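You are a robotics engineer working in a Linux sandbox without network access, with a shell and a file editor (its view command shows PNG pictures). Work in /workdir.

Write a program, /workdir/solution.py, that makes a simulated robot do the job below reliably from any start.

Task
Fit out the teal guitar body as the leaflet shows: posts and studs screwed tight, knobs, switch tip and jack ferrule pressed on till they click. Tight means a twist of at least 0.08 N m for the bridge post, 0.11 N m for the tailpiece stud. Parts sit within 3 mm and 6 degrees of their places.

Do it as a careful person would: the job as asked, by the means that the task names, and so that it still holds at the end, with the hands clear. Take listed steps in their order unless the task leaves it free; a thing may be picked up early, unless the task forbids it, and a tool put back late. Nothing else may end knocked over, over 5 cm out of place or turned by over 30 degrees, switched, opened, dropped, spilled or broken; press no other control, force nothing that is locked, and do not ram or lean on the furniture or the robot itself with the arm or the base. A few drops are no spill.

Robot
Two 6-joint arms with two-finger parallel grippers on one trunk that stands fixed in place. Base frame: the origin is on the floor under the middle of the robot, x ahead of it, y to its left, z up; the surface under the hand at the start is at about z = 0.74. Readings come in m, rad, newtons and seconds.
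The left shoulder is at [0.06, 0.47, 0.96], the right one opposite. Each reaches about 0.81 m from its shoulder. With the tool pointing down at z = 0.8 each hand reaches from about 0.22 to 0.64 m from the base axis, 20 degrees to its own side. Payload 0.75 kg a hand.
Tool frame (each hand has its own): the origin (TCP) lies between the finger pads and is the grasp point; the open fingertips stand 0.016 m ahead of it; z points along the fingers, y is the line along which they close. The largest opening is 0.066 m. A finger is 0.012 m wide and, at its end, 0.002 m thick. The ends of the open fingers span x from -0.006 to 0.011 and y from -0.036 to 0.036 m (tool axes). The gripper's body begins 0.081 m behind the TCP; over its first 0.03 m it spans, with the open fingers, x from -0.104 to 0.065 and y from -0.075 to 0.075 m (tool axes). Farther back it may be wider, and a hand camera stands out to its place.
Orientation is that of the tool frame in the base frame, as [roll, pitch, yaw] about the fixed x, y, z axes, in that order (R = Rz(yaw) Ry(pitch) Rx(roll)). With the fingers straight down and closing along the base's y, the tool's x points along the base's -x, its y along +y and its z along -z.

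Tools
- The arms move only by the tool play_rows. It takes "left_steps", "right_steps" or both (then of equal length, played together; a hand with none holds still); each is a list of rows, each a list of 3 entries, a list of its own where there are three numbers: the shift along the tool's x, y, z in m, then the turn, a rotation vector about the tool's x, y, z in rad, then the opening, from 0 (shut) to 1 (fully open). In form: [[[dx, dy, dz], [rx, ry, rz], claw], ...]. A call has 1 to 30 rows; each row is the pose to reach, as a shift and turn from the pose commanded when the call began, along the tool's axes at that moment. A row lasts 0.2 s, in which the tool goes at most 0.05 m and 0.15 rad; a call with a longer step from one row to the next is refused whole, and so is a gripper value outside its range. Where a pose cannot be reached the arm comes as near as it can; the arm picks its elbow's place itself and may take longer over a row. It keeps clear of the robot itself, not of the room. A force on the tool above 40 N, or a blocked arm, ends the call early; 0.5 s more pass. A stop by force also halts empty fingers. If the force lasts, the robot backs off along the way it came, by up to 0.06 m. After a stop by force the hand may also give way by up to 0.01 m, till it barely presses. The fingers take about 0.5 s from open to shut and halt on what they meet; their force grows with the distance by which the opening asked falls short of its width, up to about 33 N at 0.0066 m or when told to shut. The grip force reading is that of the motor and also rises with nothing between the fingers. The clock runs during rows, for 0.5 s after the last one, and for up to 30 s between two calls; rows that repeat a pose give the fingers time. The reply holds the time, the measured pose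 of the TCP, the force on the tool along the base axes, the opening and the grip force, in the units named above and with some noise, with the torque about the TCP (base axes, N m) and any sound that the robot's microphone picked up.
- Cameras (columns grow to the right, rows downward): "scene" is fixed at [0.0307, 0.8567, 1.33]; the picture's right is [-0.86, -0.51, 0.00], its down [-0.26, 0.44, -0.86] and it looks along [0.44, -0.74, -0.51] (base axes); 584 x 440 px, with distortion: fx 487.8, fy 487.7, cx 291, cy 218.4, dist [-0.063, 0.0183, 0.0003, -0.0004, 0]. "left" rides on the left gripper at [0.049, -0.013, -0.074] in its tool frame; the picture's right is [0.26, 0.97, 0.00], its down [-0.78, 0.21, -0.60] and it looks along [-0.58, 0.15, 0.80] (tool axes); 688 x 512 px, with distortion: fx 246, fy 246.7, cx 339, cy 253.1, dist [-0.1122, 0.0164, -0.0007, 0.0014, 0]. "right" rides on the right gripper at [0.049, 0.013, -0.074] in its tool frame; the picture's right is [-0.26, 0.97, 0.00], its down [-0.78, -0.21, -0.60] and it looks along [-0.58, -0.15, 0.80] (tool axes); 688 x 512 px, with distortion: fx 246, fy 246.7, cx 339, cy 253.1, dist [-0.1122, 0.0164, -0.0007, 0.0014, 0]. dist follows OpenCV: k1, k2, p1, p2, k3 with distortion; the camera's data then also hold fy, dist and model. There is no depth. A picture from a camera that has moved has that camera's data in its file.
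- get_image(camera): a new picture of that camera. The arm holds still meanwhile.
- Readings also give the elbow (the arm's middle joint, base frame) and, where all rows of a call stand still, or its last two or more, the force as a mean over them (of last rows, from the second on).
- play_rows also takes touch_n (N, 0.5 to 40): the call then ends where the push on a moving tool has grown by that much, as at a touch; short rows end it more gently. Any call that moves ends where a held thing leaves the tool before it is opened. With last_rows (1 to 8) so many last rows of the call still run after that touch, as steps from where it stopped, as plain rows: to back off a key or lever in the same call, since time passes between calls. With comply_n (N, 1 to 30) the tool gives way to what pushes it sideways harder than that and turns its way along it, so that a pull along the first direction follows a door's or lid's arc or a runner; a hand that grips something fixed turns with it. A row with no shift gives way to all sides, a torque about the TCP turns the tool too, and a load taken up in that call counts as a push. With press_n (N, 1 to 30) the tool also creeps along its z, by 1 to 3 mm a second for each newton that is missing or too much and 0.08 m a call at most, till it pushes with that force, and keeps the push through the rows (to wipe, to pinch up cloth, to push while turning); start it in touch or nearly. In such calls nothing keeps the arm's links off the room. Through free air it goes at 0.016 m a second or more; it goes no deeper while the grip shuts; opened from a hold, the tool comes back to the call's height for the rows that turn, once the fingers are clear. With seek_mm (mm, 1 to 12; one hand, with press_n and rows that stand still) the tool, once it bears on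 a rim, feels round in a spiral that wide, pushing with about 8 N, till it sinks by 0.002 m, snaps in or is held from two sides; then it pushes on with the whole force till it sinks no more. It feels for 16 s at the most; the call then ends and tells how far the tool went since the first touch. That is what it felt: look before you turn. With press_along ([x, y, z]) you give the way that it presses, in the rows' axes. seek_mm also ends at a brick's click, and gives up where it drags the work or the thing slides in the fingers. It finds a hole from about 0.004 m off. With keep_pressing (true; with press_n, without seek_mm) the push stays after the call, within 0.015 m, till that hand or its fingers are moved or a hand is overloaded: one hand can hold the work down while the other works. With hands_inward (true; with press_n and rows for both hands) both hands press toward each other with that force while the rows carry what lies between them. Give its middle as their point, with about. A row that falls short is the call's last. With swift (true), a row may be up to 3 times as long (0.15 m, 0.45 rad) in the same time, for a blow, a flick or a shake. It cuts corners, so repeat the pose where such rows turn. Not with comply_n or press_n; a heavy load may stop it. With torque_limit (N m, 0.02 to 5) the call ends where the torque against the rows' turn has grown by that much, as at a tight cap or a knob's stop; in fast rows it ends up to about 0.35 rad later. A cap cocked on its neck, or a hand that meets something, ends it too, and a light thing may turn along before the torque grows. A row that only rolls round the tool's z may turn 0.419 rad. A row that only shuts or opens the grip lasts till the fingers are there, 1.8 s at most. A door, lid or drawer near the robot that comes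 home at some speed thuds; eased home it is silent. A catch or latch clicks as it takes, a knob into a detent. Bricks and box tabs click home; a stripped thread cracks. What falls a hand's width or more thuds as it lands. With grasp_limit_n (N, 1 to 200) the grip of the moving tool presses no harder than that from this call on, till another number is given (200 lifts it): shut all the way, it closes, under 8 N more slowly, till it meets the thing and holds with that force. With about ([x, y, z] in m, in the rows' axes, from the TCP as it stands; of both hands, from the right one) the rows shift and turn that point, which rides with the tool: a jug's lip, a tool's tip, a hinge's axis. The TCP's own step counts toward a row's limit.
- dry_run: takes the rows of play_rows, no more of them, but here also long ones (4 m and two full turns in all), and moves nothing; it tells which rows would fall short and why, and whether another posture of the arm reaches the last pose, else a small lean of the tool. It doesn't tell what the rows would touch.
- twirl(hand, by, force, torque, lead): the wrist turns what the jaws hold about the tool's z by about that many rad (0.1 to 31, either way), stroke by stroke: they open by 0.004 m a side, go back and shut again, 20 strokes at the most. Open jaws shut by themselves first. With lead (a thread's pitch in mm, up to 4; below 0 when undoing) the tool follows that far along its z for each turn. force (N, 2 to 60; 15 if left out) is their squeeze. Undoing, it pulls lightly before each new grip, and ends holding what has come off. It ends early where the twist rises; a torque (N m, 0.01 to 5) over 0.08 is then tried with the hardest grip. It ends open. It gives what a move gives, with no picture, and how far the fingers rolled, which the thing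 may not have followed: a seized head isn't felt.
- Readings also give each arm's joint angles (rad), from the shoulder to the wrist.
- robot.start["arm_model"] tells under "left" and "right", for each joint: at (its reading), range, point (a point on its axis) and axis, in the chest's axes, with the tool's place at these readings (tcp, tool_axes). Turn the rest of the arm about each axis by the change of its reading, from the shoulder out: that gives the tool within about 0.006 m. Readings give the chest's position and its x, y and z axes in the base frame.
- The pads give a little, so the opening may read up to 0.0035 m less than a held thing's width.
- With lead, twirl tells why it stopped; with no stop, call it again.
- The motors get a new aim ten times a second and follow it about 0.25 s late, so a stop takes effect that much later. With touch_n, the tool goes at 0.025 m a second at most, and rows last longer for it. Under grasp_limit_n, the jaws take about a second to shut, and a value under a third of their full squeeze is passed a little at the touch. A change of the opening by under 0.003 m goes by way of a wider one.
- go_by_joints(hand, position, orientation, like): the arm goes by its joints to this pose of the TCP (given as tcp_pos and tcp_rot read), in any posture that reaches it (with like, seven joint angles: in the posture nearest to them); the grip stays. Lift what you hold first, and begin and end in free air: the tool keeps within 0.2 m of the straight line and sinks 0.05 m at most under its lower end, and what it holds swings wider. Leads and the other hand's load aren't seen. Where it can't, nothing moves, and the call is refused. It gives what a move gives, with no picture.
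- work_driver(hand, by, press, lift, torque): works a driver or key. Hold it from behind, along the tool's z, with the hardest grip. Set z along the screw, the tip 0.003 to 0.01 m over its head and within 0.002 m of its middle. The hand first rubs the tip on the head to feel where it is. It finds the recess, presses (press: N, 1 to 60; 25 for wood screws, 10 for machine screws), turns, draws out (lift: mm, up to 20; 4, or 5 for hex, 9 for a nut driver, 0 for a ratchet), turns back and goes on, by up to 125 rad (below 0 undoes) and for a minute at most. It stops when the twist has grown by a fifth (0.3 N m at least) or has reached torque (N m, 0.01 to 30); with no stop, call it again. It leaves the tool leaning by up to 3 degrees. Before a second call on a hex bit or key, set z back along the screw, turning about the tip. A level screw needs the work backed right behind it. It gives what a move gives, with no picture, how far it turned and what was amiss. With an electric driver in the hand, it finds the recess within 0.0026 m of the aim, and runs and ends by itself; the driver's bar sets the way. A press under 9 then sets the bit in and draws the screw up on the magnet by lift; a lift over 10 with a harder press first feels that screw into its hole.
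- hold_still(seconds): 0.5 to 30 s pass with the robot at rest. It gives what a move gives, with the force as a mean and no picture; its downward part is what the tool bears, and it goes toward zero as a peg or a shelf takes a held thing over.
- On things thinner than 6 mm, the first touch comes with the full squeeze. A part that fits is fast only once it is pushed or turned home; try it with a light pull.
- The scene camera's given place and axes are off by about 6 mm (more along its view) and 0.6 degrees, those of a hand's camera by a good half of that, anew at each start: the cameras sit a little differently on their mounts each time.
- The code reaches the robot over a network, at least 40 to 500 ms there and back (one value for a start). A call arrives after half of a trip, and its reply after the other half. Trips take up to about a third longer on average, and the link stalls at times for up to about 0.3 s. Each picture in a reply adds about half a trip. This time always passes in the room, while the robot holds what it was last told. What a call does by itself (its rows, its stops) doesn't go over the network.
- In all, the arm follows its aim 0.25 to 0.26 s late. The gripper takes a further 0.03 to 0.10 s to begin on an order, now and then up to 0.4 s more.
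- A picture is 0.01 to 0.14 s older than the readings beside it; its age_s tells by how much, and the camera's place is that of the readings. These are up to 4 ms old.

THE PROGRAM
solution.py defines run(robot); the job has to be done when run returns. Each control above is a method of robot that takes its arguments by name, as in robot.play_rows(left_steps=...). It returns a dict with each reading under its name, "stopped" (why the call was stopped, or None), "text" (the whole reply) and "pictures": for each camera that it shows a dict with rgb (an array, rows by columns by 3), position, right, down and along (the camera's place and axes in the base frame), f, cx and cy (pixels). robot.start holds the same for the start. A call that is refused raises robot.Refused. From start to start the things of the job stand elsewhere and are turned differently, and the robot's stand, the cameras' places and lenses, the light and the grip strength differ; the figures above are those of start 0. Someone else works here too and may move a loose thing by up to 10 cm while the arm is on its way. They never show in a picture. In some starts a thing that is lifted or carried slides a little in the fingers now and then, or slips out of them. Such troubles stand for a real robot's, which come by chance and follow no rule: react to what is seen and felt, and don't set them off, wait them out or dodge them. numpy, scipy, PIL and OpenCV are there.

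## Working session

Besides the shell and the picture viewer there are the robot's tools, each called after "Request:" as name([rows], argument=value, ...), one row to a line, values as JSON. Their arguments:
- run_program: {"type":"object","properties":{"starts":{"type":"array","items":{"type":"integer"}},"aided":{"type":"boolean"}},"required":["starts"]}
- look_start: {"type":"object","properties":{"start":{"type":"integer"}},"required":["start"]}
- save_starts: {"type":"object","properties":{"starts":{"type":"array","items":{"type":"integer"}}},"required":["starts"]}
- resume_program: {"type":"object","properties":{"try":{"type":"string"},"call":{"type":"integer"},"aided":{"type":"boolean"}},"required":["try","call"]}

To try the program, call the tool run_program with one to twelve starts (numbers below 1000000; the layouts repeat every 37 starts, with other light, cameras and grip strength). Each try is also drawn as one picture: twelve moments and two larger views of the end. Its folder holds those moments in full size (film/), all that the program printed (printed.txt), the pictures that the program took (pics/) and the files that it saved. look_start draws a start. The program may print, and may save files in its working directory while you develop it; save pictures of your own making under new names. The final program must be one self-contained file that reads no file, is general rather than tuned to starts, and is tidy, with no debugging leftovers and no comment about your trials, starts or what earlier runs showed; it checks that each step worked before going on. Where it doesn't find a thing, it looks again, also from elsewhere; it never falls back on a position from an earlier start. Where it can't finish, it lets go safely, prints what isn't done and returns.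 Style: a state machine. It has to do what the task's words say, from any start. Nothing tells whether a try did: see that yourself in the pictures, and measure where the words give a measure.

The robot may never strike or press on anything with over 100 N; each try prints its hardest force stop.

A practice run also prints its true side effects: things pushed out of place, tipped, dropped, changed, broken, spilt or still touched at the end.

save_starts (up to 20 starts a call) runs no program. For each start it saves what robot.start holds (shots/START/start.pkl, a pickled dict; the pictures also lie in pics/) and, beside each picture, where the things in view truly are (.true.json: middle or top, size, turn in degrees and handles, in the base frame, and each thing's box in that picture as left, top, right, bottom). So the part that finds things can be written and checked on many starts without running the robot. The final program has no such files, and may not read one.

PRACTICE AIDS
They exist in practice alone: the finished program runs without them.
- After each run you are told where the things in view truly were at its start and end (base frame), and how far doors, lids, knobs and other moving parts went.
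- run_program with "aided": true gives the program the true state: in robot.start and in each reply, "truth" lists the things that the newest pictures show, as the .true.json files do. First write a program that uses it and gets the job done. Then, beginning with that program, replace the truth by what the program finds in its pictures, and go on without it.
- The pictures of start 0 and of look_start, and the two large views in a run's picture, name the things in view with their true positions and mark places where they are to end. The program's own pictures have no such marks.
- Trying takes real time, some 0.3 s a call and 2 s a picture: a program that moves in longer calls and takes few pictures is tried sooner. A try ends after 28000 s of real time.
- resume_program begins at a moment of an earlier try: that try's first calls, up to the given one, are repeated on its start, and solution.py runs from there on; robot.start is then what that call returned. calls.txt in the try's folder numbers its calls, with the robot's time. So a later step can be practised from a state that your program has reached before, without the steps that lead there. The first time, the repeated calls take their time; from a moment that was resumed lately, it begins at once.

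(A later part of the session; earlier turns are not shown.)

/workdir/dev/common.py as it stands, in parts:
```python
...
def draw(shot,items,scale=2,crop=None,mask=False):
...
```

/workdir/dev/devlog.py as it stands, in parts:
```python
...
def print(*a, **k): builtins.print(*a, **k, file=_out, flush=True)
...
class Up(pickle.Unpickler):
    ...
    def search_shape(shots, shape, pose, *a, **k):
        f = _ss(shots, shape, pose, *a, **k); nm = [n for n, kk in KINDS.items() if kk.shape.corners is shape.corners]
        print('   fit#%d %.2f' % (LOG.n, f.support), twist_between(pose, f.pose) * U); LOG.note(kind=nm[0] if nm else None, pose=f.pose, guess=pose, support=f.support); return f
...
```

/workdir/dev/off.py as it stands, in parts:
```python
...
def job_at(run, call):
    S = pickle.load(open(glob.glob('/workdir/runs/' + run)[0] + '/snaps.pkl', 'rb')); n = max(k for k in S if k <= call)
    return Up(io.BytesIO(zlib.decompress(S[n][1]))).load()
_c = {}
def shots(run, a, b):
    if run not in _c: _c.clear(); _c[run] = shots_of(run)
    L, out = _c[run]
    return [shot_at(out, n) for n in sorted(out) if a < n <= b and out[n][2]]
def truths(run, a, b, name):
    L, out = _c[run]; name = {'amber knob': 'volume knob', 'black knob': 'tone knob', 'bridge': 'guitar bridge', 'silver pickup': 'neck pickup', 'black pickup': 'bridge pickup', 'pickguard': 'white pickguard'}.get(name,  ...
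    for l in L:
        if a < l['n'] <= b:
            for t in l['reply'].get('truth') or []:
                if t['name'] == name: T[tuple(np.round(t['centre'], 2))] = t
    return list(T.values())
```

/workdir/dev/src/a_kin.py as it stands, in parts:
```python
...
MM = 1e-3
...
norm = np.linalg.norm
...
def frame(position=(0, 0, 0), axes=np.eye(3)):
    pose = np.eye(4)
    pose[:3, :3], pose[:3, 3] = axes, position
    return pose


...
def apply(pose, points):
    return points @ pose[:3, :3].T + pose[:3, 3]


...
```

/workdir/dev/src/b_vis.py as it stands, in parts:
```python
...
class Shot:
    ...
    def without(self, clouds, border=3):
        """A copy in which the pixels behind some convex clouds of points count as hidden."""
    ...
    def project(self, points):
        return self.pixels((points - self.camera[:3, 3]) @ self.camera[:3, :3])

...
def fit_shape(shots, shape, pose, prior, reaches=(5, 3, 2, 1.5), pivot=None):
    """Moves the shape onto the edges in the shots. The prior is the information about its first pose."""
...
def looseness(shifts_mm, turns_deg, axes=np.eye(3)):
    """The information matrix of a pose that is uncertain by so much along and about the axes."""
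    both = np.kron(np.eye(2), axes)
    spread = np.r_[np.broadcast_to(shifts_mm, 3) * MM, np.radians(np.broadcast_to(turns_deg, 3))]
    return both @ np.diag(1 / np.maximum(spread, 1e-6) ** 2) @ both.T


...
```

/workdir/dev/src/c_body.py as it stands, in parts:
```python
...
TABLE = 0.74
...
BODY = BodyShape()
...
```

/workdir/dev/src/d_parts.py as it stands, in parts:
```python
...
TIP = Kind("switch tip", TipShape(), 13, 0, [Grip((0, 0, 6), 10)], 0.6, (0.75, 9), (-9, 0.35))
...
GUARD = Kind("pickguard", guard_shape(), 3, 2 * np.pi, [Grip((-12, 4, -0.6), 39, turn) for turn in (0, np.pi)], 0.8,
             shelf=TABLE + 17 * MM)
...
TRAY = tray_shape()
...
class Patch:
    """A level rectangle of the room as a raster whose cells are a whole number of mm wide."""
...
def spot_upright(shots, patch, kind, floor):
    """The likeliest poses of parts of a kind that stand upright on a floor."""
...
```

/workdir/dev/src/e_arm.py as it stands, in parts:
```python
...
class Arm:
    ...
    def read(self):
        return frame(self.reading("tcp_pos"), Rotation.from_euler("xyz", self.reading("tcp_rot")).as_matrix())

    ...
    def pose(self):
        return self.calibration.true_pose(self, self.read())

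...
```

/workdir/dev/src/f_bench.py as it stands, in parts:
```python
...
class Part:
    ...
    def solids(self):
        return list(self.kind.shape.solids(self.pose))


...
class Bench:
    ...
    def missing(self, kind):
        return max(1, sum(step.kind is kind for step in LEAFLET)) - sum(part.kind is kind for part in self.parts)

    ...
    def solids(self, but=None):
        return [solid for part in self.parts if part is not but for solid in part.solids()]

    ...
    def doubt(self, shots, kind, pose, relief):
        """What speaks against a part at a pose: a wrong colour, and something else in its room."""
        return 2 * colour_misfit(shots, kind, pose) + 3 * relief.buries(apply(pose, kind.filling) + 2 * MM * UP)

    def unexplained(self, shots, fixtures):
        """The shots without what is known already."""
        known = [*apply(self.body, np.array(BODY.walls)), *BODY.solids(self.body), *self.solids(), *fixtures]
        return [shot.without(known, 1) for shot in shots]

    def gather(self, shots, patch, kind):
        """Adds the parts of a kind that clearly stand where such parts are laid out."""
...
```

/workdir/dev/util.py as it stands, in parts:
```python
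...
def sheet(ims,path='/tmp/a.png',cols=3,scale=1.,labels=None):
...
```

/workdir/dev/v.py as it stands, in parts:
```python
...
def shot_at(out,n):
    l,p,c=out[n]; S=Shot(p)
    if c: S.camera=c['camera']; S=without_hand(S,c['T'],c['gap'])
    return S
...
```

```bash
cd /workdir/dev; python3 s.py 020 | cut -c1-1800
```

```text
== 020_start0
survey -tip body [466.4 74.9 785. -90.3]
0 #46 R0(f04) SEARCH#48 SC:e7/0.52t125=t127 SC:e10/0.68t0=t0 R0f D L8> I V75,76,
1 #124 R20(f03) SEARCH#128(cal1.7) SC(cal1.8):e7/0.54t125=t127 SEARCH#158 SC:e7/0.54t124=t127 SEARCH#188 SC:e7/0.52t125=t127 SEARCH#218 SC:e7/0.53t125=t127 SEARCH#248 SC(cal1.7):e7/0.53t125=t127 SEARCH#278 SEARCH#295 SEARCH#312 SC:no SEARCH#344 SEARCH#361 SEARCH#378 SC:e8/0.61t0 L0>>f D L0> I(stir4)f D L0>>f D L0>>> I V34,47,34,39,31,35, SEARCH#508 SC:e5/0.46t73 SEARCH#538 SC:e5/0.47t76 SEARCH#568 SC:e6/0.48t73 SEARCH#598 SEARCH#615 SEARCH#632 SEARCH#649 SC:no SEARCH#679 SC:e7/0.54t125=t127 SEARCH#711 SEARCH#728 SC:e7/0.54t125=t127 SEARCH#758 SEARCH#777 SEARCH#794 SEARCH#811 SC:e6/0.50t125=t127 SEARCH#843 SEARCH#860 SC:e7/0.52t124=t127 SEARCH#890 | No bridge post was found. W | calls 892 pics 204 sim 1608 wall 1983 cpu 747 left [0, 1, 2, 3, 4, 5, 6, 7, 8, 9, 10, 11, 12, 13, 14, 15, 16, 17]
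== 020_start2
survey -stud body [461.1 185.8 785. -88.5]
0 #46 R12f D L0> SEARCH#70 SC:e12/0.76t1=t0 L0>(cal6.6)>> I V82,82,
1 #122 R0f D L0>> I V76,76,
0 #170 R! 25.8 T!0.39 T0.58! 27.1 T0.58! 27.9 T!0.27 V86,86,
1 #231 R! 26.1 T0.57! 27.3 T0.58! 28.1 T!0.12 T0.58! 28.9 T!0.11 V85,86,
2 #294 R4(f00) SEARCH#298(cal1.9) SC:e19/0.65t0=t0 R4f D L4> I V86,86,
3 #370 R0f D L0> I V76,80,
4 #406 SEARCH#406 SC:e12/0.75t87=t90 R44ff3 D L0> I V74,76,
3 #479 R! 39.3 T!0.09 T!0.03 V80,83,
4 #532 R! 40.1 T!0.14 T!0.08 V87,88,
5 #582 R0f D L0> {#607 row 9 (left hand): the held thing left the tool;M} SEARCH#608 SC:e29/0.78t7=t0 L0> I V76,77,
6 #663 R16f D L0>> I V76,73,
7 #708 R24> I V72,69,71,72,
8 #734 R16f D L0> I V83,84,
9 #769 R20f D L0> I V83,84,
10 #808 L0> I V78,78,
11 #828 L4> {#835 row 8 (left hand): the held thing left the tool;M} SEARCH#836 SC:e7/0.54t73 SEARCH#866 SC:e7/0.55t73 SEARCH#896 SEARCH#913 SC:no SEARCH#943 SEARCH#960 SC:no SEARCH#990 SEARCH#1007 SEARCH#1024 SEARCH#1041 SC:no SEARCH#1071 SEARCH#1090 SEARCH#1107 SEARCH#1124 SEARCH#1141 SEARCH#1158 SEARCH#1175 | No jack ferrule was found. W | calls 1176 pics 192 sim 2166 wall 2496 cpu 585 left [11, 12, 13, 14, 15, 16, 17]
== 020_start6
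survey -post body [464.4 74.3 785. -90.3]
0 #46 R4f D L8> I V84,84,
1 #80 SEARCH#80 SEARCH#99 SC:e8/0.58t124=t126 R136(c36.3)t91t96 D SEARCH#156 SC:e5/0.47t89=t90 SEARCH#186 SC:e6/0.49t90=t90 SEARCH#216 SC:e6/0.50t90=t90 SEARCH#246 SC:e6/0.49t89=t90 SEARCH#276 SC:e6/0.48t90=t90 SEARCH#306 SEARCH#323 SEARCH#340 SEARCH#357 SC:e10/0.69t0=t0 L8> {#399 row 7 (left hand): the force on the tool passed its limit at 40 N (the readings ar}> {#402 row 6 (left hand): the force on the tool passed its limit at 40 N (the readings ar}> I>> {#415 row 8 (left hand): the held thing left the tool;M} SEARCH#416 SC:e12/0.74t0=t0 L0(f07)>>> SEARCH#460 SC:e12/0.75t0=t0 L0(f06)>>> I(stir4)>>> {#519 row 7 (left hand): the held thing left the tool;M} SEARCH#520 SC:e12/0.75t0=t0 L0(f08)>>> SEARCH#561 SC:e12/0.75t0=t0 L0(f07)>>> SEARCH#602 SC:e11/0.73t1=t0 L0(f08)>>> I {#647 row 2 (left hand): the held thing left the tool;M} V20,15,21,21,15,19,15,16,21, SEARCH#663 SC:e10/0.69t0=t0 L0(f19)> I(stir4)> I(stir4)>f D L0(f29)(f24) SEARCH#732 SC:e10/0.63t68=t67 L40(c36.7)(f18)~ SEARCH#789 SEARCH#806 SC:no SEARCH#836 SC:e8/0.59t58=t60 L28(c35.5)(f26)> I(stir7)> I(stir4)> I(stir5)> I(stir4)f D L0(f29)(f24) SEARCH#929 SEARCH#946 SC:e10/0.63t59=t59 L40(c36.4)(f10)~ SEARCH#1004 SEARCH#1021 SC:e11/0.67t60=t60 L32(c35.7)(f20)~ SEARCH#1077 SEARCH#1094 SC:no SEARCH#1124 SC:no SEARCH#1154 SEARCH#1171 SC:no SEARCH#1201 SEARCH#1218 SEARCH#1237 SC:e6/0.47t90=t90 SEARCH#1267 SC:no SEARCH#1299 SC:e6/0.48t90=t90 SEARCH#1331 SC:no SEARCH#1361 SC:e6/0.49t89=t90 SEARCH#1391 SEARCH#1410 SC:e5/0.46t14 SEARCH#1440 SC:e6/0.49t90=t90 SEARCH#1472 SEARCH#1491 | No bridge post was found. W | calls 1492 pics 315 sim 3048 wall 3307 cpu 1090 left [0, 1, 2, 3, 4, 5, 6, 7, 8, 9, 10, 11, 12, 13, 14, 15, 16, 17]
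== 020_start8
survey -tip -stud body [465.6 22.6 785. -90.9]
0 #46 R24>> I(stir5)>> I(stir4)>> I(stir4)> I(stir4)ff D L16>> I V85,85,
1 #130 R12> I V82,82,
0 #149 R! 29.3 T!0.36 T!0.11 V75,77,
1 #277 R! 25.7 T!0.20 T!0.37 V85,85,
2 #333 R0f D L0> I V85,85,
3 #373 R0f D L8> I V76,76,
4 #411 SEARCH#411 SEARCH#430 SEARCH#447 SC:no SEARCH#477 SEARCH#494 SEARCH#511 SEARCH#528 SC:e11/0.71t148=t147 R112(c32.6) {#568 row 1 (right hand): the force on the tool passed its limit at 40 N (the readings a}~ {#575 row 1 (right hand): the force on the tool passed its limit at 43 N (the readings a}t67t63 D SEARCH#587 SC:e13/0.77t87=t90 R44> I(stir4)>> I V90,91,
3 #648 R! 39.2 T0.57! 40.3 T!0.54 T!0.03 V79,79,
4 #746 R! 38.3 T!0.32 T!0.33 V86,87,
5 #791 R16>f D L12> I V73,74,
6 #832 R8> I V69,71,60,59,
7 #857 R0> I V76,76,
8 #875 R8> I V88,88,
9 #894 R4> I V82,82,
10 #914 L16>> I V69,69,
11 #935 L36>> I*p V89,91,
12 #959 L0ff D R0> I V90,90,
13 #1004 SEARCH#1004 SC:e7/0.73t0 SEARCH#1036 SEARCH#1053 SC:e7/0.76t0 SEARCH#1083 SEARCH#1100 SEARCH#1117 SC:e6/0.62t79 SEARCH#1147 SC:e7/0.72t0 SEARCH#1177 SEARCH#1194 SEARCH#1211 SC:no SC:no SC:no SEARCH#1267 SEARCH#1286 SEARCH#1303 SC:no SC:no SEARCH#1346 SC:no SEARCH#1376 SEARCH#1393 SEARCH#1410 | No switch tip was found. W | calls 1411 pics 227 sim 2469 wall 2763 cpu 584 left [13, 14, 15, 16, 17]
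```

```bash
cd /workdir/dev && cat src/b_vis.py; cat v.py off.py
```

```text
# ---------------------------------------------------------------- pictures and edges

# A picture's channels are brightness, red against green, and yellow against blue. An edge may name
# the change of colour that is met on crossing it to its left (into a counter-clockwise loop).
CHANNELS = np.array([[1 / 3, 1 / 3, 1 / 3], [1, -1, 0], [0.5, 0.5, -1]], np.float32)
ANY, DARKER, BRIGHTER = np.zeros(3), np.array([-1.0, 0, 0]), np.array([1.0, 0, 0])
TEALER = np.array([-0.3, -0.8, -0.52])


class Shot:
    """A picture with its lens, the place of its camera and the pixels that the fingers leave free."""

    def __init__(self, picture):
        self.rgb = np.ascontiguousarray(picture["rgb"], np.uint8)
        self.image = self.rgb.astype(np.float32) @ CHANNELS.T
        self.focal = np.array([picture["f"], picture.get("fy", picture["f"])], float)
        self.centre = np.array([picture["cx"], picture["cy"]], float)
        self.lens = np.array(picture.get("dist", np.zeros(5)), float)
        self.free = np.pad(np.ones(np.subtract(self.rgb.shape[:2], 6), np.uint8), 3)
        self.camera = np.eye(4)

    def without(self, clouds, border=3):
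        """A copy in which the pixels behind some convex clouds of points count as hidden."""
        shot = copy(self)
        shot.free = self.free.copy()
        for points in clouds:
            hull = cv2.convexHull(np.clip(self.project(points), -3000, 3000).round().astype(np.int32))
            cv2.fillConvexPoly(shot.free, hull, 0)
            cv2.polylines(shot.free, [hull], True, 0, 2 * border)
        return shot

    def pixels(self, local):
        """Projects points that are given in the camera's frame."""
        depth = np.maximum(local[..., 2], MM)
        x, y = local[..., 0] / depth, local[..., 1] / depth
        r = np.minimum(x * x + y * y, 6)
        k1, k2, p1, p2, k3 = self.lens
        gain = 1 + r * (k1 + r * (k2 + r * k3))
        u, v = np.clip(x, -3, 3), np.clip(y, -3, 3)
        return np.stack([x * gain + 2 * p1 * u * v + p2 * (r + 2 * u * u),
                         y * gain + p1 * (r + 2 * v * v) + 2 * p2 * u * v], -1) * self.focal + self.centre

    def project(self, points):
        return self.pixels((points - self.camera[:3, 3]) @ self.camera[:3, :3])

    def rays(self, pixels):
        matrix = np.array([[self.focal[0], 0, self.centre[0]], [0, self.focal[1], self.centre[1]], [0, 0, 1]])
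        flat = cv2.undistortPointsIter(np.array(pixels, float).reshape(-1, 1, 2), matrix, self.lens,
                                       None, None, (3, 30, 1e-6)).reshape(-1, 2)
        return np.c_[flat, np.ones(len(flat))] @ self.camera[:3, :3].T

    def on_level(self, pixels, height):
        rays = self.rays(pixels)
        return self.camera[:3, 3] + rays * ((height - self.camera[2, 3]) / np.minimum(rays[:, 2:], -1e-3))

    def shows(self, pixels):
        return sample(self.free, pixels, cv2.INTER_NEAREST) > 0

    def contour(self, points, tangents):
        """Pixels of edge points, their unit normals, and the length in pixels that each stands for."""
        pixels = self.project(points)
        along = (self.project(points + 0.1 * tangents) - pixels) * 10
        length = norm(along, axis=-1) + 1e-9
        return pixels, np.stack([along[..., 1], -along[..., 0]], -1) / length[..., None], length

    def find_edges(self, pixels, normals, changes, reach):
        """For each pixel the offset along its normal to the likeliest edge, and that edge's strength."""
        offsets = np.arange(-reach - 2, reach + 2.01, 0.5)
        across = pixels[:, None] + normals[:, None] * offsets[:, None]
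        along = np.c_[-normals[:, 1], normals[:, 0]][:, None]
        profile = sum(sample(self.image, across + k * along, cv2.INTER_CUBIC) for k in (-1, 0, 1)) / 3
        slope = 2 * gaussian_filter1d(profile, 1.2, axis=1, order=1)
        signed = np.maximum((slope * changes[:, None]).sum(2), 0)
        strength = np.where(changes.any(1)[:, None], signed, norm(slope, axis=2))
        before, here, after = strength[:, :-2], strength[:, 1:-1], strength[:, 2:]
        offsets = offsets[1:-1]
        nearness = np.exp(-0.8 * (offsets / reach) ** 2) * (abs(offsets) <= reach)
        score = np.sqrt(here) * (here >= before) * (here > after) * nearness
        best = np.arange(len(pixels)), score.argmax(1)
        a, b, c = before[best], here[best], after[best]
        fraction = np.clip(0.5 * (a - c) / (a - 2 * b + c - 1e-6), -0.5, 0.5)
        return offsets[best[1]] + 0.5 * fraction, b * (score[best] > 0)


def sample(image, pixels, method=cv2.INTER_LINEAR):
    """The image's values at an array of pixel positions."""
    flat = np.clip(pixels.reshape(-1, 2), -9, 2000).astype(np.float32)
    padded = np.pad(flat, ((0, 256 - len(flat) % 256), (0, 0))).reshape(-1, 256, 2)
    values = cv2.remap(image, padded, None, method, borderMode=cv2.BORDER_REPLICATE)
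    return values.reshape(-1, *image.shape[2:])[:len(flat)].reshape(*pixels.shape[:-1], *image.shape[2:])


class Shape:
    """A rigid thing as edges and upright solids.

    A row of the edge table holds a point, its tangent (as long as the spacing), a colour change and a weight.
    """

    RAY_STEPS = np.array([0.8, 1.6, 2.6, 4, 5.5, 7, 9, 11, 13.5, 16, 19, 23, 28, 34, 42]) * MM

    def __init__(self, spacing=1.5):
        self.spacing, self.lowest = spacing, -np.inf
        self.table = np.zeros((0, 10))
        self.cones, self.boxes = [], []
        self.corners = np.zeros((0, 3))

    @staticmethod
    def rows(points, tangents, weight, change=ANY):
        count = len(points)
        return np.c_[points * MM, np.broadcast_to(tangents * MM, (count, 3)),
                     np.tile(change, (count, 1)), np.full(count, float(weight))][:count * (weight > 0)]

    def line_rows(self, start, end, weight, change=ANY):
        start, end = np.array(start, float), np.array(end, float)
        count = max(2, round(norm(end - start) / self.spacing))
        shares = (np.arange(count)[:, None] + 0.8) / (count + 0.6)
        return self.rows(start + shares * (end - start), (end - start) / count, weight, change)

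    def line(self, start, end, weight=1.0, change=ANY):
        self.table = np.r_[self.table, self.line_rows(start, end, weight, change)]
        return self

    def loop(self, corners, z, weight=1.0, change=ANY):
        for start, end in zip(corners, np.roll(corners, -1, 0)):
            self.line((*start, z), (*end, z), weight, change)
        return self

    def circle(self, radius, z, at=(0, 0), weight=1.0, change=ANY):
        count = max(12, round(2 * np.pi * radius / min(self.spacing, 2)))
        angles = np.arange(count) * 2 * np.pi / count
        ring = radius * np.c_[np.cos(angles), np.sin(angles), 0 * angles]
        tangents = np.cross(UP, ring) * 2 * np.pi / count
        self.table = np.r_[self.table, self.rows(ring + (*at, z), tangents, weight, change)]
        self.corners = np.r_[self.corners, (ring + (*at, z)) * MM]
        return self

    def cone(self, radii, heights, at=(0, 0), weights=(1, 1, 1)):
        """The weights are those of the lower rim, the sides and the upper rim."""
        radii = np.broadcast_to(radii, 2)
        self.cones.append((*at, *radii, *heights, weights[1]))
        return self.circle(radii[0], heights[0], at, weights[0]).circle(radii[1], heights[1], at, weights[2])

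    def box(self, size, heights, at=(0, 0), weights=(1, 1, 1)):
        corners = rectangle(size, at)
        self.boxes.append((*at, size[0] / 2, size[1] / 2, *heights))
        for corner in corners:
            self.line((*corner, heights[0]), (*corner, heights[1]), weights[1])
            self.corners = np.r_[self.corners, np.array([(*corner, z) for z in heights]) * MM]
        return self.loop(corners, heights[0], weights[0]).loop(corners, heights[1], weights[2])

    def above(self, z):
        """A copy without the edges below a height."""
        shape = copy(self)
        shape.lowest = z * MM
        return shape

    def evened(self):
        """A copy in which the lower edges count as much as the upper ones, for a part that lies anyhow."""
        shape = copy(self)
        shape.table = np.c_[self.table[:, :9], np.where(self.table[:, 9] > 0.15, np.ceil(self.table[:, 9]), 0.2)]
        shape.cones = [(*cone[:6], np.ceil(cone[6])) for cone in self.cones]
        return shape

    def solids(self, pose):
        """The corners of each convex piece."""
        ring = np.array([(np.cos(angle), np.sin(angle), 0) for angle in np.arange(12) * np.pi / 6])
        for cx, cy, r0, r1, z0, z1, _ in self.cones:
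            yield apply(pose, np.r_[r0 * ring + (cx, cy, z0), r1 * ring + (cx, cy, z1)] * MM)
        for cx, cy, hx, hy, z0, z1 in self.boxes:
            yield apply(pose, np.array(list(product((cx - hx, cx + hx), (cy - hy, cy + hy), (z0, z1)))) * MM)

    def holds(self, points, margin=-0.15):
        """Whether points lie in the solid, grown by a margin in mm."""
        x, y, z = np.moveaxis(points / MM, -1, 0)
        inside = np.zeros(x.shape, bool)
        for cx, cy, r0, r1, z0, z1, _ in self.cones:
            radius = r0 + (r1 - r0) * (z - z0) / (z1 - z0) + margin
            inside |= (z > z0 - margin) & (z < z1 + margin) & (np.hypot(x - cx, y - cy) < radius)
        for cx, cy, hx, hy, z0, z1 in self.boxes:
            inside |= ((z > z0 - margin) & (z < z1 + margin)
                       & (abs(x - cx) < hx + margin) & (abs(y - cy) < hy + margin))
        return inside

    def hides(self, points, eye, margin=-0.15):
        towards = (eye - points) / norm(eye - points, axis=1, keepdims=True)
        return self.holds(points[:, None] + towards[:, None] * self.RAY_STEPS[:, None], margin).any(1)

    def outlines(self, eye):
        """The sides of the cones as they appear from the eye."""
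        rows = []
        for cx, cy, r0, r1, z0, z1, weight in self.cones:
            ex, ey, ez = eye / MM - (cx, cy, z0)
            cosine = (r0 + (r1 - r0) * ez / (z1 - z0)) / (np.hypot(ex, ey) + 1e-6)
            for side in (-1, 1) if abs(cosine) < 1 and weight else ():
                angle = np.arctan2(ey, ex) + side * np.arccos(cosine)
                c, s = np.cos(angle), np.sin(angle)
                rows.append(self.line_rows((cx + r0 * c, cy + r0 * s, z0), (cx + r1 * c, cy + r1 * s, z1), weight))
        return rows

    def edges(self, eye):
        table = np.concatenate([self.table] + self.outlines(eye))
        return table[~self.hides(table[:, :3], eye) & (table[:, 2] > self.lowest)]


def rectangle(size, at=(0, 0)):
    return np.array([[1, 1], [-1, 1], [-1, -1], [1, -1]]) * np.divide(size, 2) + at


@dataclass
class Fit:
    pose: np.ndarray
    support: float = 0.0        # the share of the model's visible edges that the picture confirms
    length: float = 0.0         # the length of those visible edges in pixels
    information: np.ndarray = field(default_factory=lambda: np.zeros((6, 6)))

    @property
    def evidence(self):
        """How far the support stands out from chance."""
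        return (self.support - 0.25) * np.sqrt(self.length)


def visible_edges(shot, shape, pose):
    """Points, pixels, normals, colour changes and weights of the edges that the shot should show."""
    table = shape.edges(apply(inverse(pose), shot.camera[:3, 3]))
    points = apply(pose, table[:, :3])
    pixels, normals, length = shot.contour(points, table[:, 3:6] @ pose[:3, :3].T)
    keep = shot.shows(pixels)
    cells = np.unique(pixels // 3 @ (1, 4096), return_inverse=True)[1]
    crowding = np.maximum(1, np.bincount(cells, np.minimum(length, 2))[cells] / 4.5)
    weights = table[:, 9] * np.minimum(length, 6) / crowding / 4
    return points[keep], pixels[keep], normals[keep], table[keep, 6:9], weights[keep]


def fit_shape(shots, shape, pose, prior, reaches=(5, 3, 2, 1.5), pivot=None):
    """Moves the shape onto the edges in the shots. The prior is the information about its first pose."""
    pivot = pose[:3, 3] if pivot is None else pivot
    twist, result = np.zeros(6), Fit(pose)
    for reach in reaches:
        now, rows = twisted(pose, twist, pivot), []
        for shot in shots:
            points, pixels, normals, changes, weights = visible_edges(shot, shape, now)
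            if weights.sum() > 0.5:
                offsets, strength = shot.find_edges(pixels, normals, changes, reach)
                moved = shot.project(points[:, None] + np.eye(3) * 1e-5) - pixels[:, None]
                slope = (moved * normals[:, None]).sum(2) / 1e-5
                rows.append(np.c_[slope, np.cross(points - pivot - twist[:3], slope), offsets, weights, strength])
        if not rows:
            return Fit(pose)
        rows = np.concatenate(rows)
        slopes, offsets, weights = rows[:, :6], rows[:, 6], rows[:, 7]
        clear = rows[:, 8] ** 3 / (rows[:, 8] ** 3 + 5 ** 3)
        step, spread = np.zeros(6), 0.3 * reach
        for width in (4 * spread, 2 * spread, spread, spread):
            trust = weights * clear / (1 + ((offsets - slopes @ step) / width) ** 2) ** 1.5
            information = (slopes.T * trust) @ slopes / spread ** 2
            step = np.linalg.solve(information + prior, (slopes.T * trust) @ offsets / spread ** 2 - prior @ twist)
        twist = twist + step
        confirmed = clear * np.exp(-((offsets - slopes @ step) / 0.9) ** 2)
        result = Fit(twisted(pose, twist, pivot), confirmed @ weights / weights.sum(), 4 * weights.sum(), information)
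    return result


def search_shape(shots, shape, pose, prior, enough, tries=12, pivot=None):
    """Fits from the given pose and, until the support is enough, from others that the prior allows."""
    best, dice = Fit(pose), np.random.default_rng(0)
    scatter = dice.multivariate_normal(np.zeros(6), np.linalg.inv(prior), tries)
    for twist in np.r_[np.zeros((1, 6)), scatter]:
        fit = fit_shape(shots, shape, twisted(pose, twist, pivot), prior, (6, 4, 2.5, 1.5, 1.5), pivot)
        if fit.support > best.support + 0.02:
            best = fit
        if best.support > enough:
            break
    return best


def looseness(shifts_mm, turns_deg, axes=np.eye(3)):
    """The information matrix of a pose that is uncertain by so much along and about the axes."""
    both = np.kron(np.eye(2), axes)
    spread = np.r_[np.broadcast_to(shifts_mm, 3) * MM, np.radians(np.broadcast_to(turns_deg, 3))]
    return both @ np.diag(1 / np.maximum(spread, 1e-6) ** 2) @ both.T


# ---------------------------------------------------------------- the fingers

FINGERTIP, FINGER_OFFSET, FULL_GAP = 16 * MM, 3.6 * MM, 66 * MM
# Convex pieces of the finger on the +y side, in mm from its pad's tip line.
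FINGER_PIECES = [np.array(piece, float) for piece in (
    [(4.9, -0.2, 16), (-4.9, -0.2, 16), (4.9, 1.9, 16), (-4.9, 1.9, 16), (-29.5, 6.7, -52), (-28, 7, -57),
     (18.5, 4.3, -38), (15.6, 26, -38), (-20, 26, -52)],
    [(x, y, z) for y in (4.5, 25.5) for x, z in ((18.5, -37.5), (22.8, -41), (24.3, -46), (23, -52), (18, -57))],
    [(x, y, z) for x in (-17, 18.5) for y in (6.5, 26) for z in (-55, -72)])]


def finger_shape(gap):
    shape, pad = Shape(spacing=2.5), np.array([FINGER_OFFSET, gap / 2, 0]) / MM
    for start, end in (((4.87, -0.17, 16), (-4.87, -0.17, 16)), ((-4.87, -0.17, 16), (-23.2, 4.96, -34.4)),
                       ((11.6, 17.1, -18.2), (4.87, 1.9, 16))):
        shape.line(pad + start, pad + end, change=DARKER)
        shape.line((pad + end) * (1, -1, 1), (pad + start) * (1, -1, 1), change=DARKER)
    return shape


def without_hand(shot, tool, gap):
    shares = np.linspace(0, 1, 9)[:, None, None, None]
    pieces = [apply(tool, (piece * MM + (FINGER_OFFSET, gap / 2, 0)) * (1, side, 1))
              for side in (1, -1) for piece in FINGER_PIECES]
    shot = shot.without([(shares * piece[:, None] + (1 - shares) * piece).reshape(-1, 3) for piece in pieces], 2)
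    shot.free[int(0.88 * len(shot.free)):] = 0
    return shot


# usage: v.py run call[,call..] [scale] [cols] [crop half-size around fit]  -> /tmp/a.png with overlays of notes
import sys
from common import *
KINDS = {k.name: k for ks in Bench.SIDES.values() for k in ks}
def shots_of(run):
    L,P=load(run); G=[l for l in L if l['name']=='get_image']; out={}
    for l,p in zip(G,P):
        cam=[n for n in l['notes'] if 'camera' in n]
        out[l['n']]=(l,p,cam[0] if cam else None)
    return L,out
def shot_at(out,n):
    l,p,c=out[n]; S=Shot(p)
    if c: S.camera=c['camera']; S=without_hand(S,c['T'],c['gap'])
    return S
if __name__=='__main__':
    run=sys.argv[1]; L,out=shots_of(run); sc=float(sys.argv[3]) if len(sys.argv)>3 else 1; cols=int(sys.argv[4]) if len(sys.argv)>4 else 2; half=int(sys.argv[5]) if len(sys.argv)>5 else 0
    plain=len(sys.argv)>6
    ims=[];lab=[]
    for n in sys.argv[2].split(','):
        n=min(out,key=lambda k:abs(k-int(n))); S=shot_at(out,n); l,p,c=out[n]
        items=[(KINDS[x['kind']].shape,x['pose']) for x in l['notes'] if x.get('kind')]
        crop=None
        if half:
            u,v=S.project(apply(items[-1][1],items[-1][0].corners.mean(0))) if items else S.project(apply(c['T'],PAD_END)); crop=(u-half,v-half,u+half,v+half)
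        ims.append(draw(S,[] if plain else items,sc,crop)); lab.append('%d %s'%(n,l['tag']))
    sheet(ims,cols=cols,labels=lab)
# offline helpers: job_at(run, call), shots(run, calls)
import io, zlib, time
from v import *
import common
class Up(pickle.Unpickler):
    def persistent_load(s, p): return {'k': lambda v: KINDS[v], 's': lambda v: LEAFLET[v], 'r': lambda v: None, 'n': lambda v: None, 'c': lambda v: getattr(common, v)}[p[0]](p[1])
def job_at(run, call):
    S = pickle.load(open(glob.glob('/workdir/runs/' + run)[0] + '/snaps.pkl', 'rb')); n = max(k for k in S if k <= call)
    return Up(io.BytesIO(zlib.decompress(S[n][1]))).load()
_c = {}
def shots(run, a, b):
    if run not in _c: _c.clear(); _c[run] = shots_of(run)
    L, out = _c[run]
    return [shot_at(out, n) for n in sorted(out) if a < n <= b and out[n][2]]
def truths(run, a, b, name):
    L, out = _c[run]; name = {'amber knob': 'volume knob', 'black knob': 'tone knob', 'bridge': 'guitar bridge', 'silver pickup': 'neck pickup', 'black pickup': 'bridge pickup', 'pickguard': 'white pickguard'}.get(name, name); T = {}
    for l in L:
        if a < l['n'] <= b:
            for t in l['reply'].get('truth') or []:
                if t['name'] == name: T[tuple(np.round(t['centre'], 2))] = t
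    return list(T.values())
```

```bash
cd /workdir/dev && cat r.sh; bash r.sh 020_start0 44 135 | cut -c1-220 | head -90
```

```text
#!/bin/bash
# r.sh run from to [grep -v pattern] : compact out.txt without sinks
grep -v "${4:-sink\|RUN_DOWN}" /workdir/runs/$1/out.txt | sed -E 's/  */ /g; s/\[ /[/g; s/ \]/]/g; s/(True|False) \[[^]]*\] tip/\1/; s/ tilt 0//; s/play_rows: stopped in //; s/the torque grew by the amount asked//; s/True//' | sed -n "$2,$3p" | cut -c1-150
 travel#98 [1.9 1.5 -0.2] gap 18.2
 cal#99 [-0.2 -0.3 0.1]
 fit#99 0.77 [0.3 0.3 -0.1 0.9 -0.8 -0.1]
 inspect  [-0.5 -0.4 -0.1 -0. -0.1 0.]
 SET_DOWN #99 t170
 PLAN #105 t176
 plan left cost 0.2 gcost 0.0 lean 8 seats 1 [0.4 0. 13.2] places 18 width 19
 APPROACH #107 t180
 travel#108 [-2.3 -1. -3.9] gap 43.0
 cal#109 [-0.1 0.2 -0.]
 fit#109 0.81 [-0.5 -0.5 0.2 -0.1 0. 0.]
 TAKE #109 t184
 settled#112 
 gap 18.2 33.1
 CARRY #113 t189
 dest 1 [503.1 74.6 773.7] lean 8 cost 0.1 stretch 0.569
 travel#114 [-1.7 -2.2 -2.] gap 18.2
 cal#115 [-0.2 0.3 0.1]
 fit#115 0.75 [-0.8 0.5 2. -0.8 -0.7 0.1]
 inspect  [0. 0.2 -0.1 0. -0. -0.]
 INSERT #115 t192
 stir[0. -2.7 1.1 1.] [1.4 -0.1 -0.1 0.2] F [0 2 7]
 stir[-2.2 -2.7 1.9 2.] [-0.9 1.1 -5.8 0.] F [6 -5 10]
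 VERIFY #122 t201
 cal#124 [0.2 -0.4 -0.7]
 fit#124 0.75 [-0.3 0.1 0.5 -0.5 -0.4 -0.]
 fit#124 0.76 [-0.3 -0.2 0.6 -1.7 -0.6 0.]
STEP 1 bridge post #124 t203
 PLAN #124 t203
 plan right cost 2.2 gcost 0.0 lean 20 seats 1 [1. 0. 14.2] places 18 width 19
 APPROACH #126 t207
 travel#127 [-0.2 0.2 -2.] gap 43.2
 fit#128 0.03 [0.7 0.2 0. -0. 0. -0.]
 SEARCH #128 t211
 cal#137 [0.4 -0.4 1.7]
 cal#141 [-1.3 0.2 0.5]
 weigh#145 e8/0.59(501,-305,750)t57 e9/0.60(501,-306,751)t123 e7/0.54(501,-305,750)t13 yaw -144 tilt 127 foot 730
 weigh#145 e8/0.59(501,-305,750)t57 e9/0.60(501,-306,751)t123 e7/0.54(501,-305,750)t13 yaw -144 tilt 127 foot 730
 SCRUTINISE #145 t226
 cal#150 [-0. -1.2 1.2]
 cal#158 [0.9 1.8 -1.]
 weigh#158 e7/0.54(501,-306,751)t125 e5/0.46(501,-305,750)t54 yaw -144 tilt 127 foot 730
 SEARCH #158 t266
 weigh#175 e7/0.67(501,-304,748)t35 e5/0.54(501,-310,755)t6 e6/0.58(501,-304,749)t146 yaw -144 tilt 127 foot 730
 SCRUTINISE #175 t283
 cal#180 [-0.2 -0.8 0.7]
 cal#188 [0.7 1.5 -1.1]
 weigh#188 e7/0.54(501,-306,751)t124 yaw -144 tilt 127 foot 730
 SEARCH #188 t308
 weigh#205 e8/0.70(501,-305,750)t55 e7/0.62(500,-304,748)t143 e5/0.51(501,-309,754)t2 yaw -144 tilt 127 foot 730
 SCRUTINISE #205 t323
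 cal#210 [-0.5 -1. 0.7]
 cal#218 [0.8 1.5 -0.7]
 weigh#218 e7/0.52(501,-306,751)t125 e5/0.44(501,-305,751)t54 yaw -144 tilt 127 foot 730
 SEARCH #218 t348
 cal#223 [0.1 0.5 0.1]
 cal#227 [0.4 0.3 0.3]
 cal#231 [-0. 0.2 0.2]
 cal#235 [0.1 0.6 -0.7]
 weigh#235 e9/0.65(501,-306,751)t125 e7/0.56(501,-306,750)t50 e5/0.45(501,-305,749)t73 yaw -144 tilt 127 foot 730
 SCRUTINISE #235 t364
 cal#240 [-0.2 -0.9 1.1]
 cal#248 [0.7 1.6 -1.5]
 weigh#248 e7/0.53(501,-306,751)t125 e6/0.48(502,-305,751)t54 yaw -144 tilt 127 foot 730
 SEARCH #248 t389
 cal#253 [0.1 0.2 -0.3]
 cal#257 [-0.3 0.2 -0.1]
 weigh#265 e6/0.56(501,-306,750)t123 yaw -144 tilt 127 foot 730
 weigh#265 e6/0.56(501,-306,750)t123 yaw -144 tilt 127 foot 730
 SCRUTINISE #265 t405
 cal#270 [-0.2 -0.9 0.4]
 cal#278 [0.8 1.7 -1.1]
 weigh#278 e7/0.53(501,-306,751)t125 yaw -144 tilt 127 foot 730
 SEARCH #278 t443
 weigh#295 
 weigh#295 
 SEARCH #295 t458
 cal#304 [0.7 -0.2 0.4]
 cal#308 [0.2 0.3 0.3]
 weigh#312 
 weigh#312 
 SEARCH #312 t501
 cal#317 [0.2 -0.1 -0.1]
 cal#321 [0.3 -0.2 0.3]
 cal#325 [-0.4 -0. 0.1]
 cal#329 [-0.6 0.1 -0.1]
 weigh#329 
 weigh#329 e10/0.72(502,74,792)t0 yaw 117 foot 778
 SCRUTINISE #329 t545
 cal#336 [-0.3 -0.2 0.]
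```

```bash
cd /workdir/dev && python3 v.py 020_start0 150,154,158 4 3 55 && cp /tmp/a.png /tmp/a1.png && python3 v.py 020_start0 150,154,158 4 3 55 plain && cp /tmp/a.png /tmp/a2.png; python3 - <<'E'
import re
for l in open('/workdir/runs/020_start6/out.txt').read().split('\n')[:200]:
    if 'SCRUT' in l or 'weigh' in l: print(l[:150])
E
cat common.py
```

```text
   weigh#99  
   weigh#99  
   weigh#116 e8/0.68(650,-253,752)t130 e6/0.59(651,-253,751)t13 e6/0.55(650,-253,751)t150 yaw -84 tilt 126 foot 731
 SCRUTINISE #116 t216
   weigh#129 e8/0.58(651,-253,751)t124 e7/0.53(652,-253,750)t55 yaw -84 tilt 126 foot 731
   weigh#173 e7/0.54(532,-329,750)t89 e6/0.50(533,-329,749)t86 yaw -145 tilt 90 foot 738
   weigh#173 e7/0.54(532,-329,750)t89 e6/0.50(533,-329,749)t86 yaw -145 tilt 90 foot 738
 SCRUTINISE #173 t311
   weigh#186 e5/0.47(532,-329,750)t89 yaw -145 tilt 90 foot 738
   weigh#203 e7/0.66(532,-330,749)t88 e5/0.51(533,-331,749)t44 yaw -145 tilt 90 foot 738
 SCRUTINISE #203 t380
   weigh#216 e6/0.49(532,-329,750)t90 yaw -145 tilt 90 foot 738
   weigh#233 e8/0.62(532,-329,751)t89 e7/0.58(533,-329,751)t90 yaw -145 tilt 90 foot 738
 SCRUTINISE #233 t430
   weigh#246 e6/0.50(532,-329,750)t90 e5/0.45(533,-329,751)t90 yaw -145 tilt 90 foot 738
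   weigh#263 e7/0.62(532,-330,751)t83 e5/0.52(533,-330,751)t93 yaw -145 tilt 90 foot 738
 SCRUTINISE #263 t480
   weigh#276 e6/0.49(532,-329,750)t89 yaw -145 tilt 90 foot 738
   weigh#293 e7/0.59(532,-329,750)t88 yaw -145 tilt 90 foot 738
   weigh#293 e7/0.59(532,-329,750)t88 yaw -145 tilt 90 foot 738
 SCRUTINISE #293 t526
   weigh#306 e6/0.48(532,-329,750)t90 yaw -145 tilt 90 foot 738
   weigh#323  
   weigh#323  
   weigh#340  
   weigh#340  
   weigh#357  
   weigh#357  
   weigh#374  
   weigh#374 e12/0.78(500,73,792)t0 yaw -109 tilt 0 foot 778
 SCRUTINISE #374 t736
   weigh#389 e10/0.69(501,73,792)t0 yaw -109 tilt 0 foot 778
import glob
from util import *
for f in sorted(glob.glob('/workdir/dev/src/*.py')): exec(compile(open(f).read(),f,'exec'))
np.set_printoptions(linewidth=200,suppress=True,precision=2)
def read_pose(r,h): return frame(r[h+'_tcp_pos'],Rotation.from_euler('xyz',r[h+'_tcp_rot']).as_matrix())
def draw(shot,items,scale=2,crop=None,mask=False):
    im=shot.rgb.copy()
    if mask: im[shot.free==0]=im[shot.free==0]//2+np.array([60,0,0],np.uint8)
    x0,y0=0,0
    if crop is not None:
        x0,y0,x1,y1=[int(v) for v in crop]; im=np.pad(im,((400,400),(400,400),(0,0)))[y0+400:y1+400,x0+400:x1+400]
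    im=np.ascontiguousarray(cv2.resize(im,None,fx=scale,fy=scale,interpolation=cv2.INTER_CUBIC))
    for k,(shape,pose) in enumerate(items):
        for u,v in visible_edges(shot,shape,pose)[1]:
            cv2.circle(im,(int(round(((u-x0+.5)*scale-.5)*16)),int(round(((v-y0+.5)*scale-.5)*16))),10 if scale>1.5 else 4,[(255,0,0),(0,255,0),(255,0,255),(0,0,255)][k%4],-1,cv2.LINE_AA,4)
    return im
def blank_fingers(S,T,g): S.free=without_hand(S,T,g).free
```

View /tmp/a1.png

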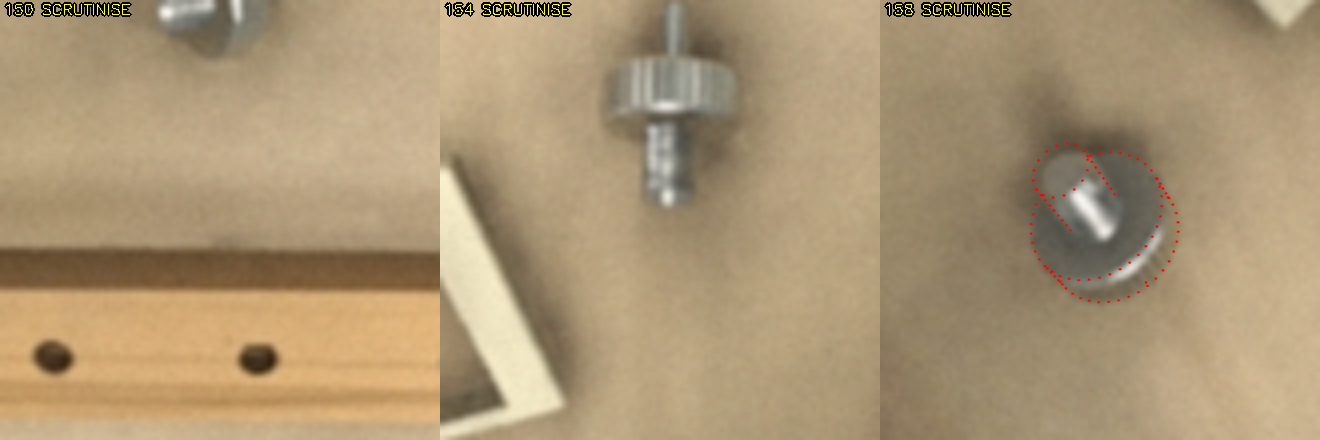

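View /tmp/a2.png

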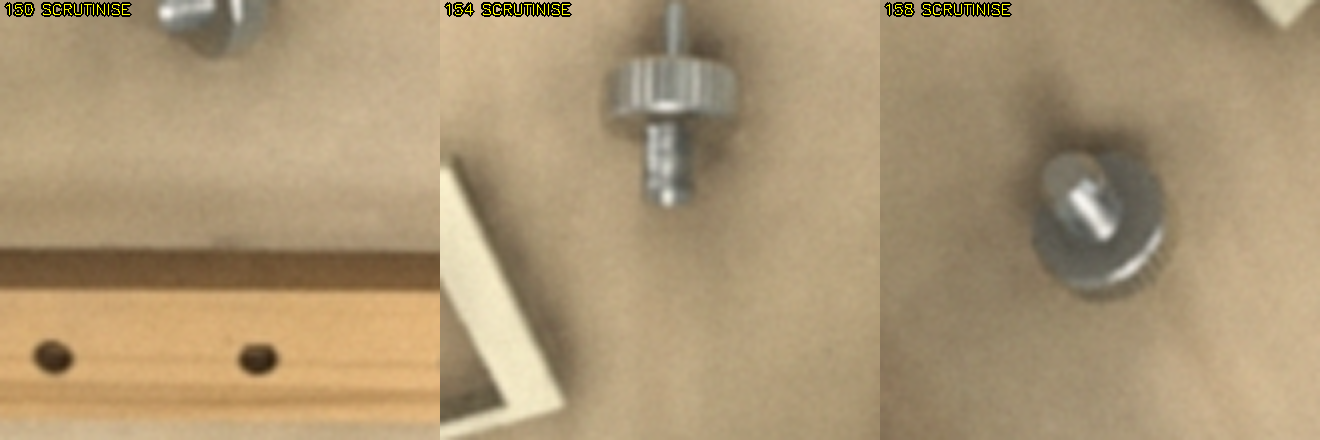

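```bash
cd /workdir/dev && cat > t6.py <<'E'
# survey regression: t6.py kindfilter runs...
from off import *
import sys
def survey_shots(run):
    sh=shots(run,0,46); L,out=_c[run] if False else __import__('off')._c[run]
    ns=[n for n in sorted(out) if n<=60 and out[n][2] and out[n][0]['tag']=='SURVEY']
    R={}
    for n in ns: R.setdefault(out[n][0]['args']['camera'],[]).append(shot_at(out,n))
    return R,max(ns)
if __name__=='__main__':
  for run in sys.argv[2:]:
    R,n=survey_shots(run); job=job_at(run,n+1); b=job.bench; old=list(b.parts); b.parts=[]; b.fixtures=[]
    for arm in b.arms:
        if not any(sys.argv[1] in k.name for k in b.SIDES[arm.name]): continue
        S=R[arm.name]; S=S[2:]+S[:2]
        S=[s.without([apply(b.body,BODY.rim*MM)],1) for s in S]
        patch=Patch((0.22,min(0,0.66*arm.side)),(0.82,max(0.05,0.72*arm.side)))
        for kind in b.SIDES[arm.name]:
            if sys.argv[1] in kind.name:
                relief=b.relief(); U=b.unexplained(S,b.fixtures if kind.shelf==TABLE else []); T=truths(run,0,n,kind.name); o=[]
                for g in spot_upright(U,patch,kind,kind.shelf):
                    fit=fit_shape(U,kind.shape,g,looseness((3,3,1),(0.3,0.3,3)),(3,2,1.5)); d=b.doubt(U,kind,fit.pose,relief)
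                    ok=any(norm(np.array(t['centre'][:2])-fit.pose[:2,3])<.014 for t in T)
                    if ok or fit.support/kind.support-d>.45: o.append('%s%.2f-%.2f e%.1f'%('*' if ok else '',fit.support/kind.support,d,fit.evidence))
                print(run,kind.name,len(T),' | '.join(o))
                b.gather(S,patch,kind)
            else: b.parts+=[p for p in old if p.kind is kind]
            if kind is GUARD and not b.missing(GUARD): b.fixtures+=TRAY.solids(b.parts[-1].pose)
E
python3 t6.py tip 017_start1 017_start3 017_start4 019_start5 019_start7 019_start9 020_start0 020_start2 020_start6 020_start8
```

```text
017_start1 switch tip 0 0.76-0.00 e2.8 | 0.48-0.00 e0.4 | 0.48-0.00 e0.3
017_start3 switch tip 0 0.84-0.00 e2.9 | 0.60-0.00 e1.5 | 0.57-0.00 e0.7 | 0.52-0.00 e0.8
017_start4 switch tip 1 *0.87-0.00 e2.6 | 0.45-0.00 e0.2 | 0.48-0.00 e0.4 | 0.70-0.00 e1.8
019_start5 switch tip 0 0.46-0.00 e0.3 | 0.92-0.00 e3.0 | 0.56-0.00 e1.4 | 0.51-0.00 e0.6 | 0.63-0.00 e1.7
019_start7 switch tip 0 1.04-0.00 e3.5 | 0.48-0.00 e0.3 | 0.58-0.00 e0.8
019_start9 switch tip 0 1.04-0.00 e3.5 | 0.54-0.00 e0.7 | 0.50-0.00 e0.5 | 0.47-0.00 e0.5 | 0.46-0.00 e0.4 | 0.49-0.00 e0.6
020_start0 switch tip 0 0.84-0.00 e2.5
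020_start2 switch tip 1 1.15-0.00 e6.2 | 0.73-0.15 e2.2 | 0.58-0.09 e1.2
020_start6 switch tip 1 *1.03-0.00 e3.5 | 0.45-0.00 e0.2 | 0.47-0.00 e0.3 | 0.59-0.00 e0.8
020_start8 switch tip 0 0.66-0.00 e1.2 | 0.68-0.00 e1.2 | 0.49-0.00 e0.6 | 0.50-0.00 e0.4
```

```bash
cd /workdir/dev && cat > /tmp/q.py <<'E'
from t6 import *
ims=[];lab=[]
for run,c in (('020_start8',(0.458,0.33)),('020_start0',(0.489,0.526))):
    R,n=survey_shots(run); job=job_at(run,n+1); b=job.bench
    S=R['left'][2:]
    f=search_shape(S,TIP.shape,frame((*c,TABLE)),looseness((8,8,1),.3),.9,150); print(f.pose[:3,3],f.support,f.length)
    for s in S:
        u,v=s.project(apply(f.pose,TIP.middle)); ims.append(draw(s,[],5,(u-25,v-25,u+25,v+25))); lab.append(run)
sheet(ims,cols=4,labels=lab)
E
PYTHONPATH=. python3 /tmp/q.py
```

```text
Traceback (most recent call last):
  File "/tmp/q.py", line 1, in <module>
    from t6 import *
  File "/workdir/dev/t6.py", line 2, in <module>
    from off import *
  File "/workdir/dev/off.py", line 3, in <module>
    from v import *
  File "/workdir/dev/v.py", line 3, in <module>
    from common import *
  File "/workdir/dev/common.py", line 2, in <module>
    from util import *
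  File "/workdir/dev/util.py", line 1, in <module>
    import numpy as np, cv2, pickle, json
ModuleNotFoundError: No module named 'cv2'
```

View /tmp/a.png

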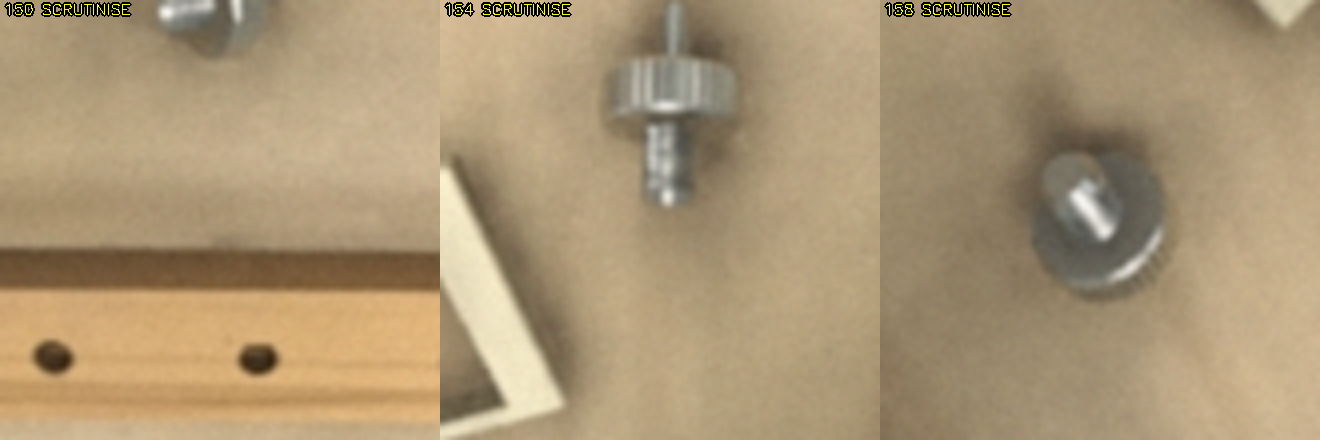

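```bash
cd /workdir/dev && cp /tmp/q.py q.py && python3 q.py
```

```text
[0.47 0.34 0.74] 0.6121899326348047 128.2796231536437
[0.5  0.52 0.74] 0.4927638725835918 97.81454451723609
```

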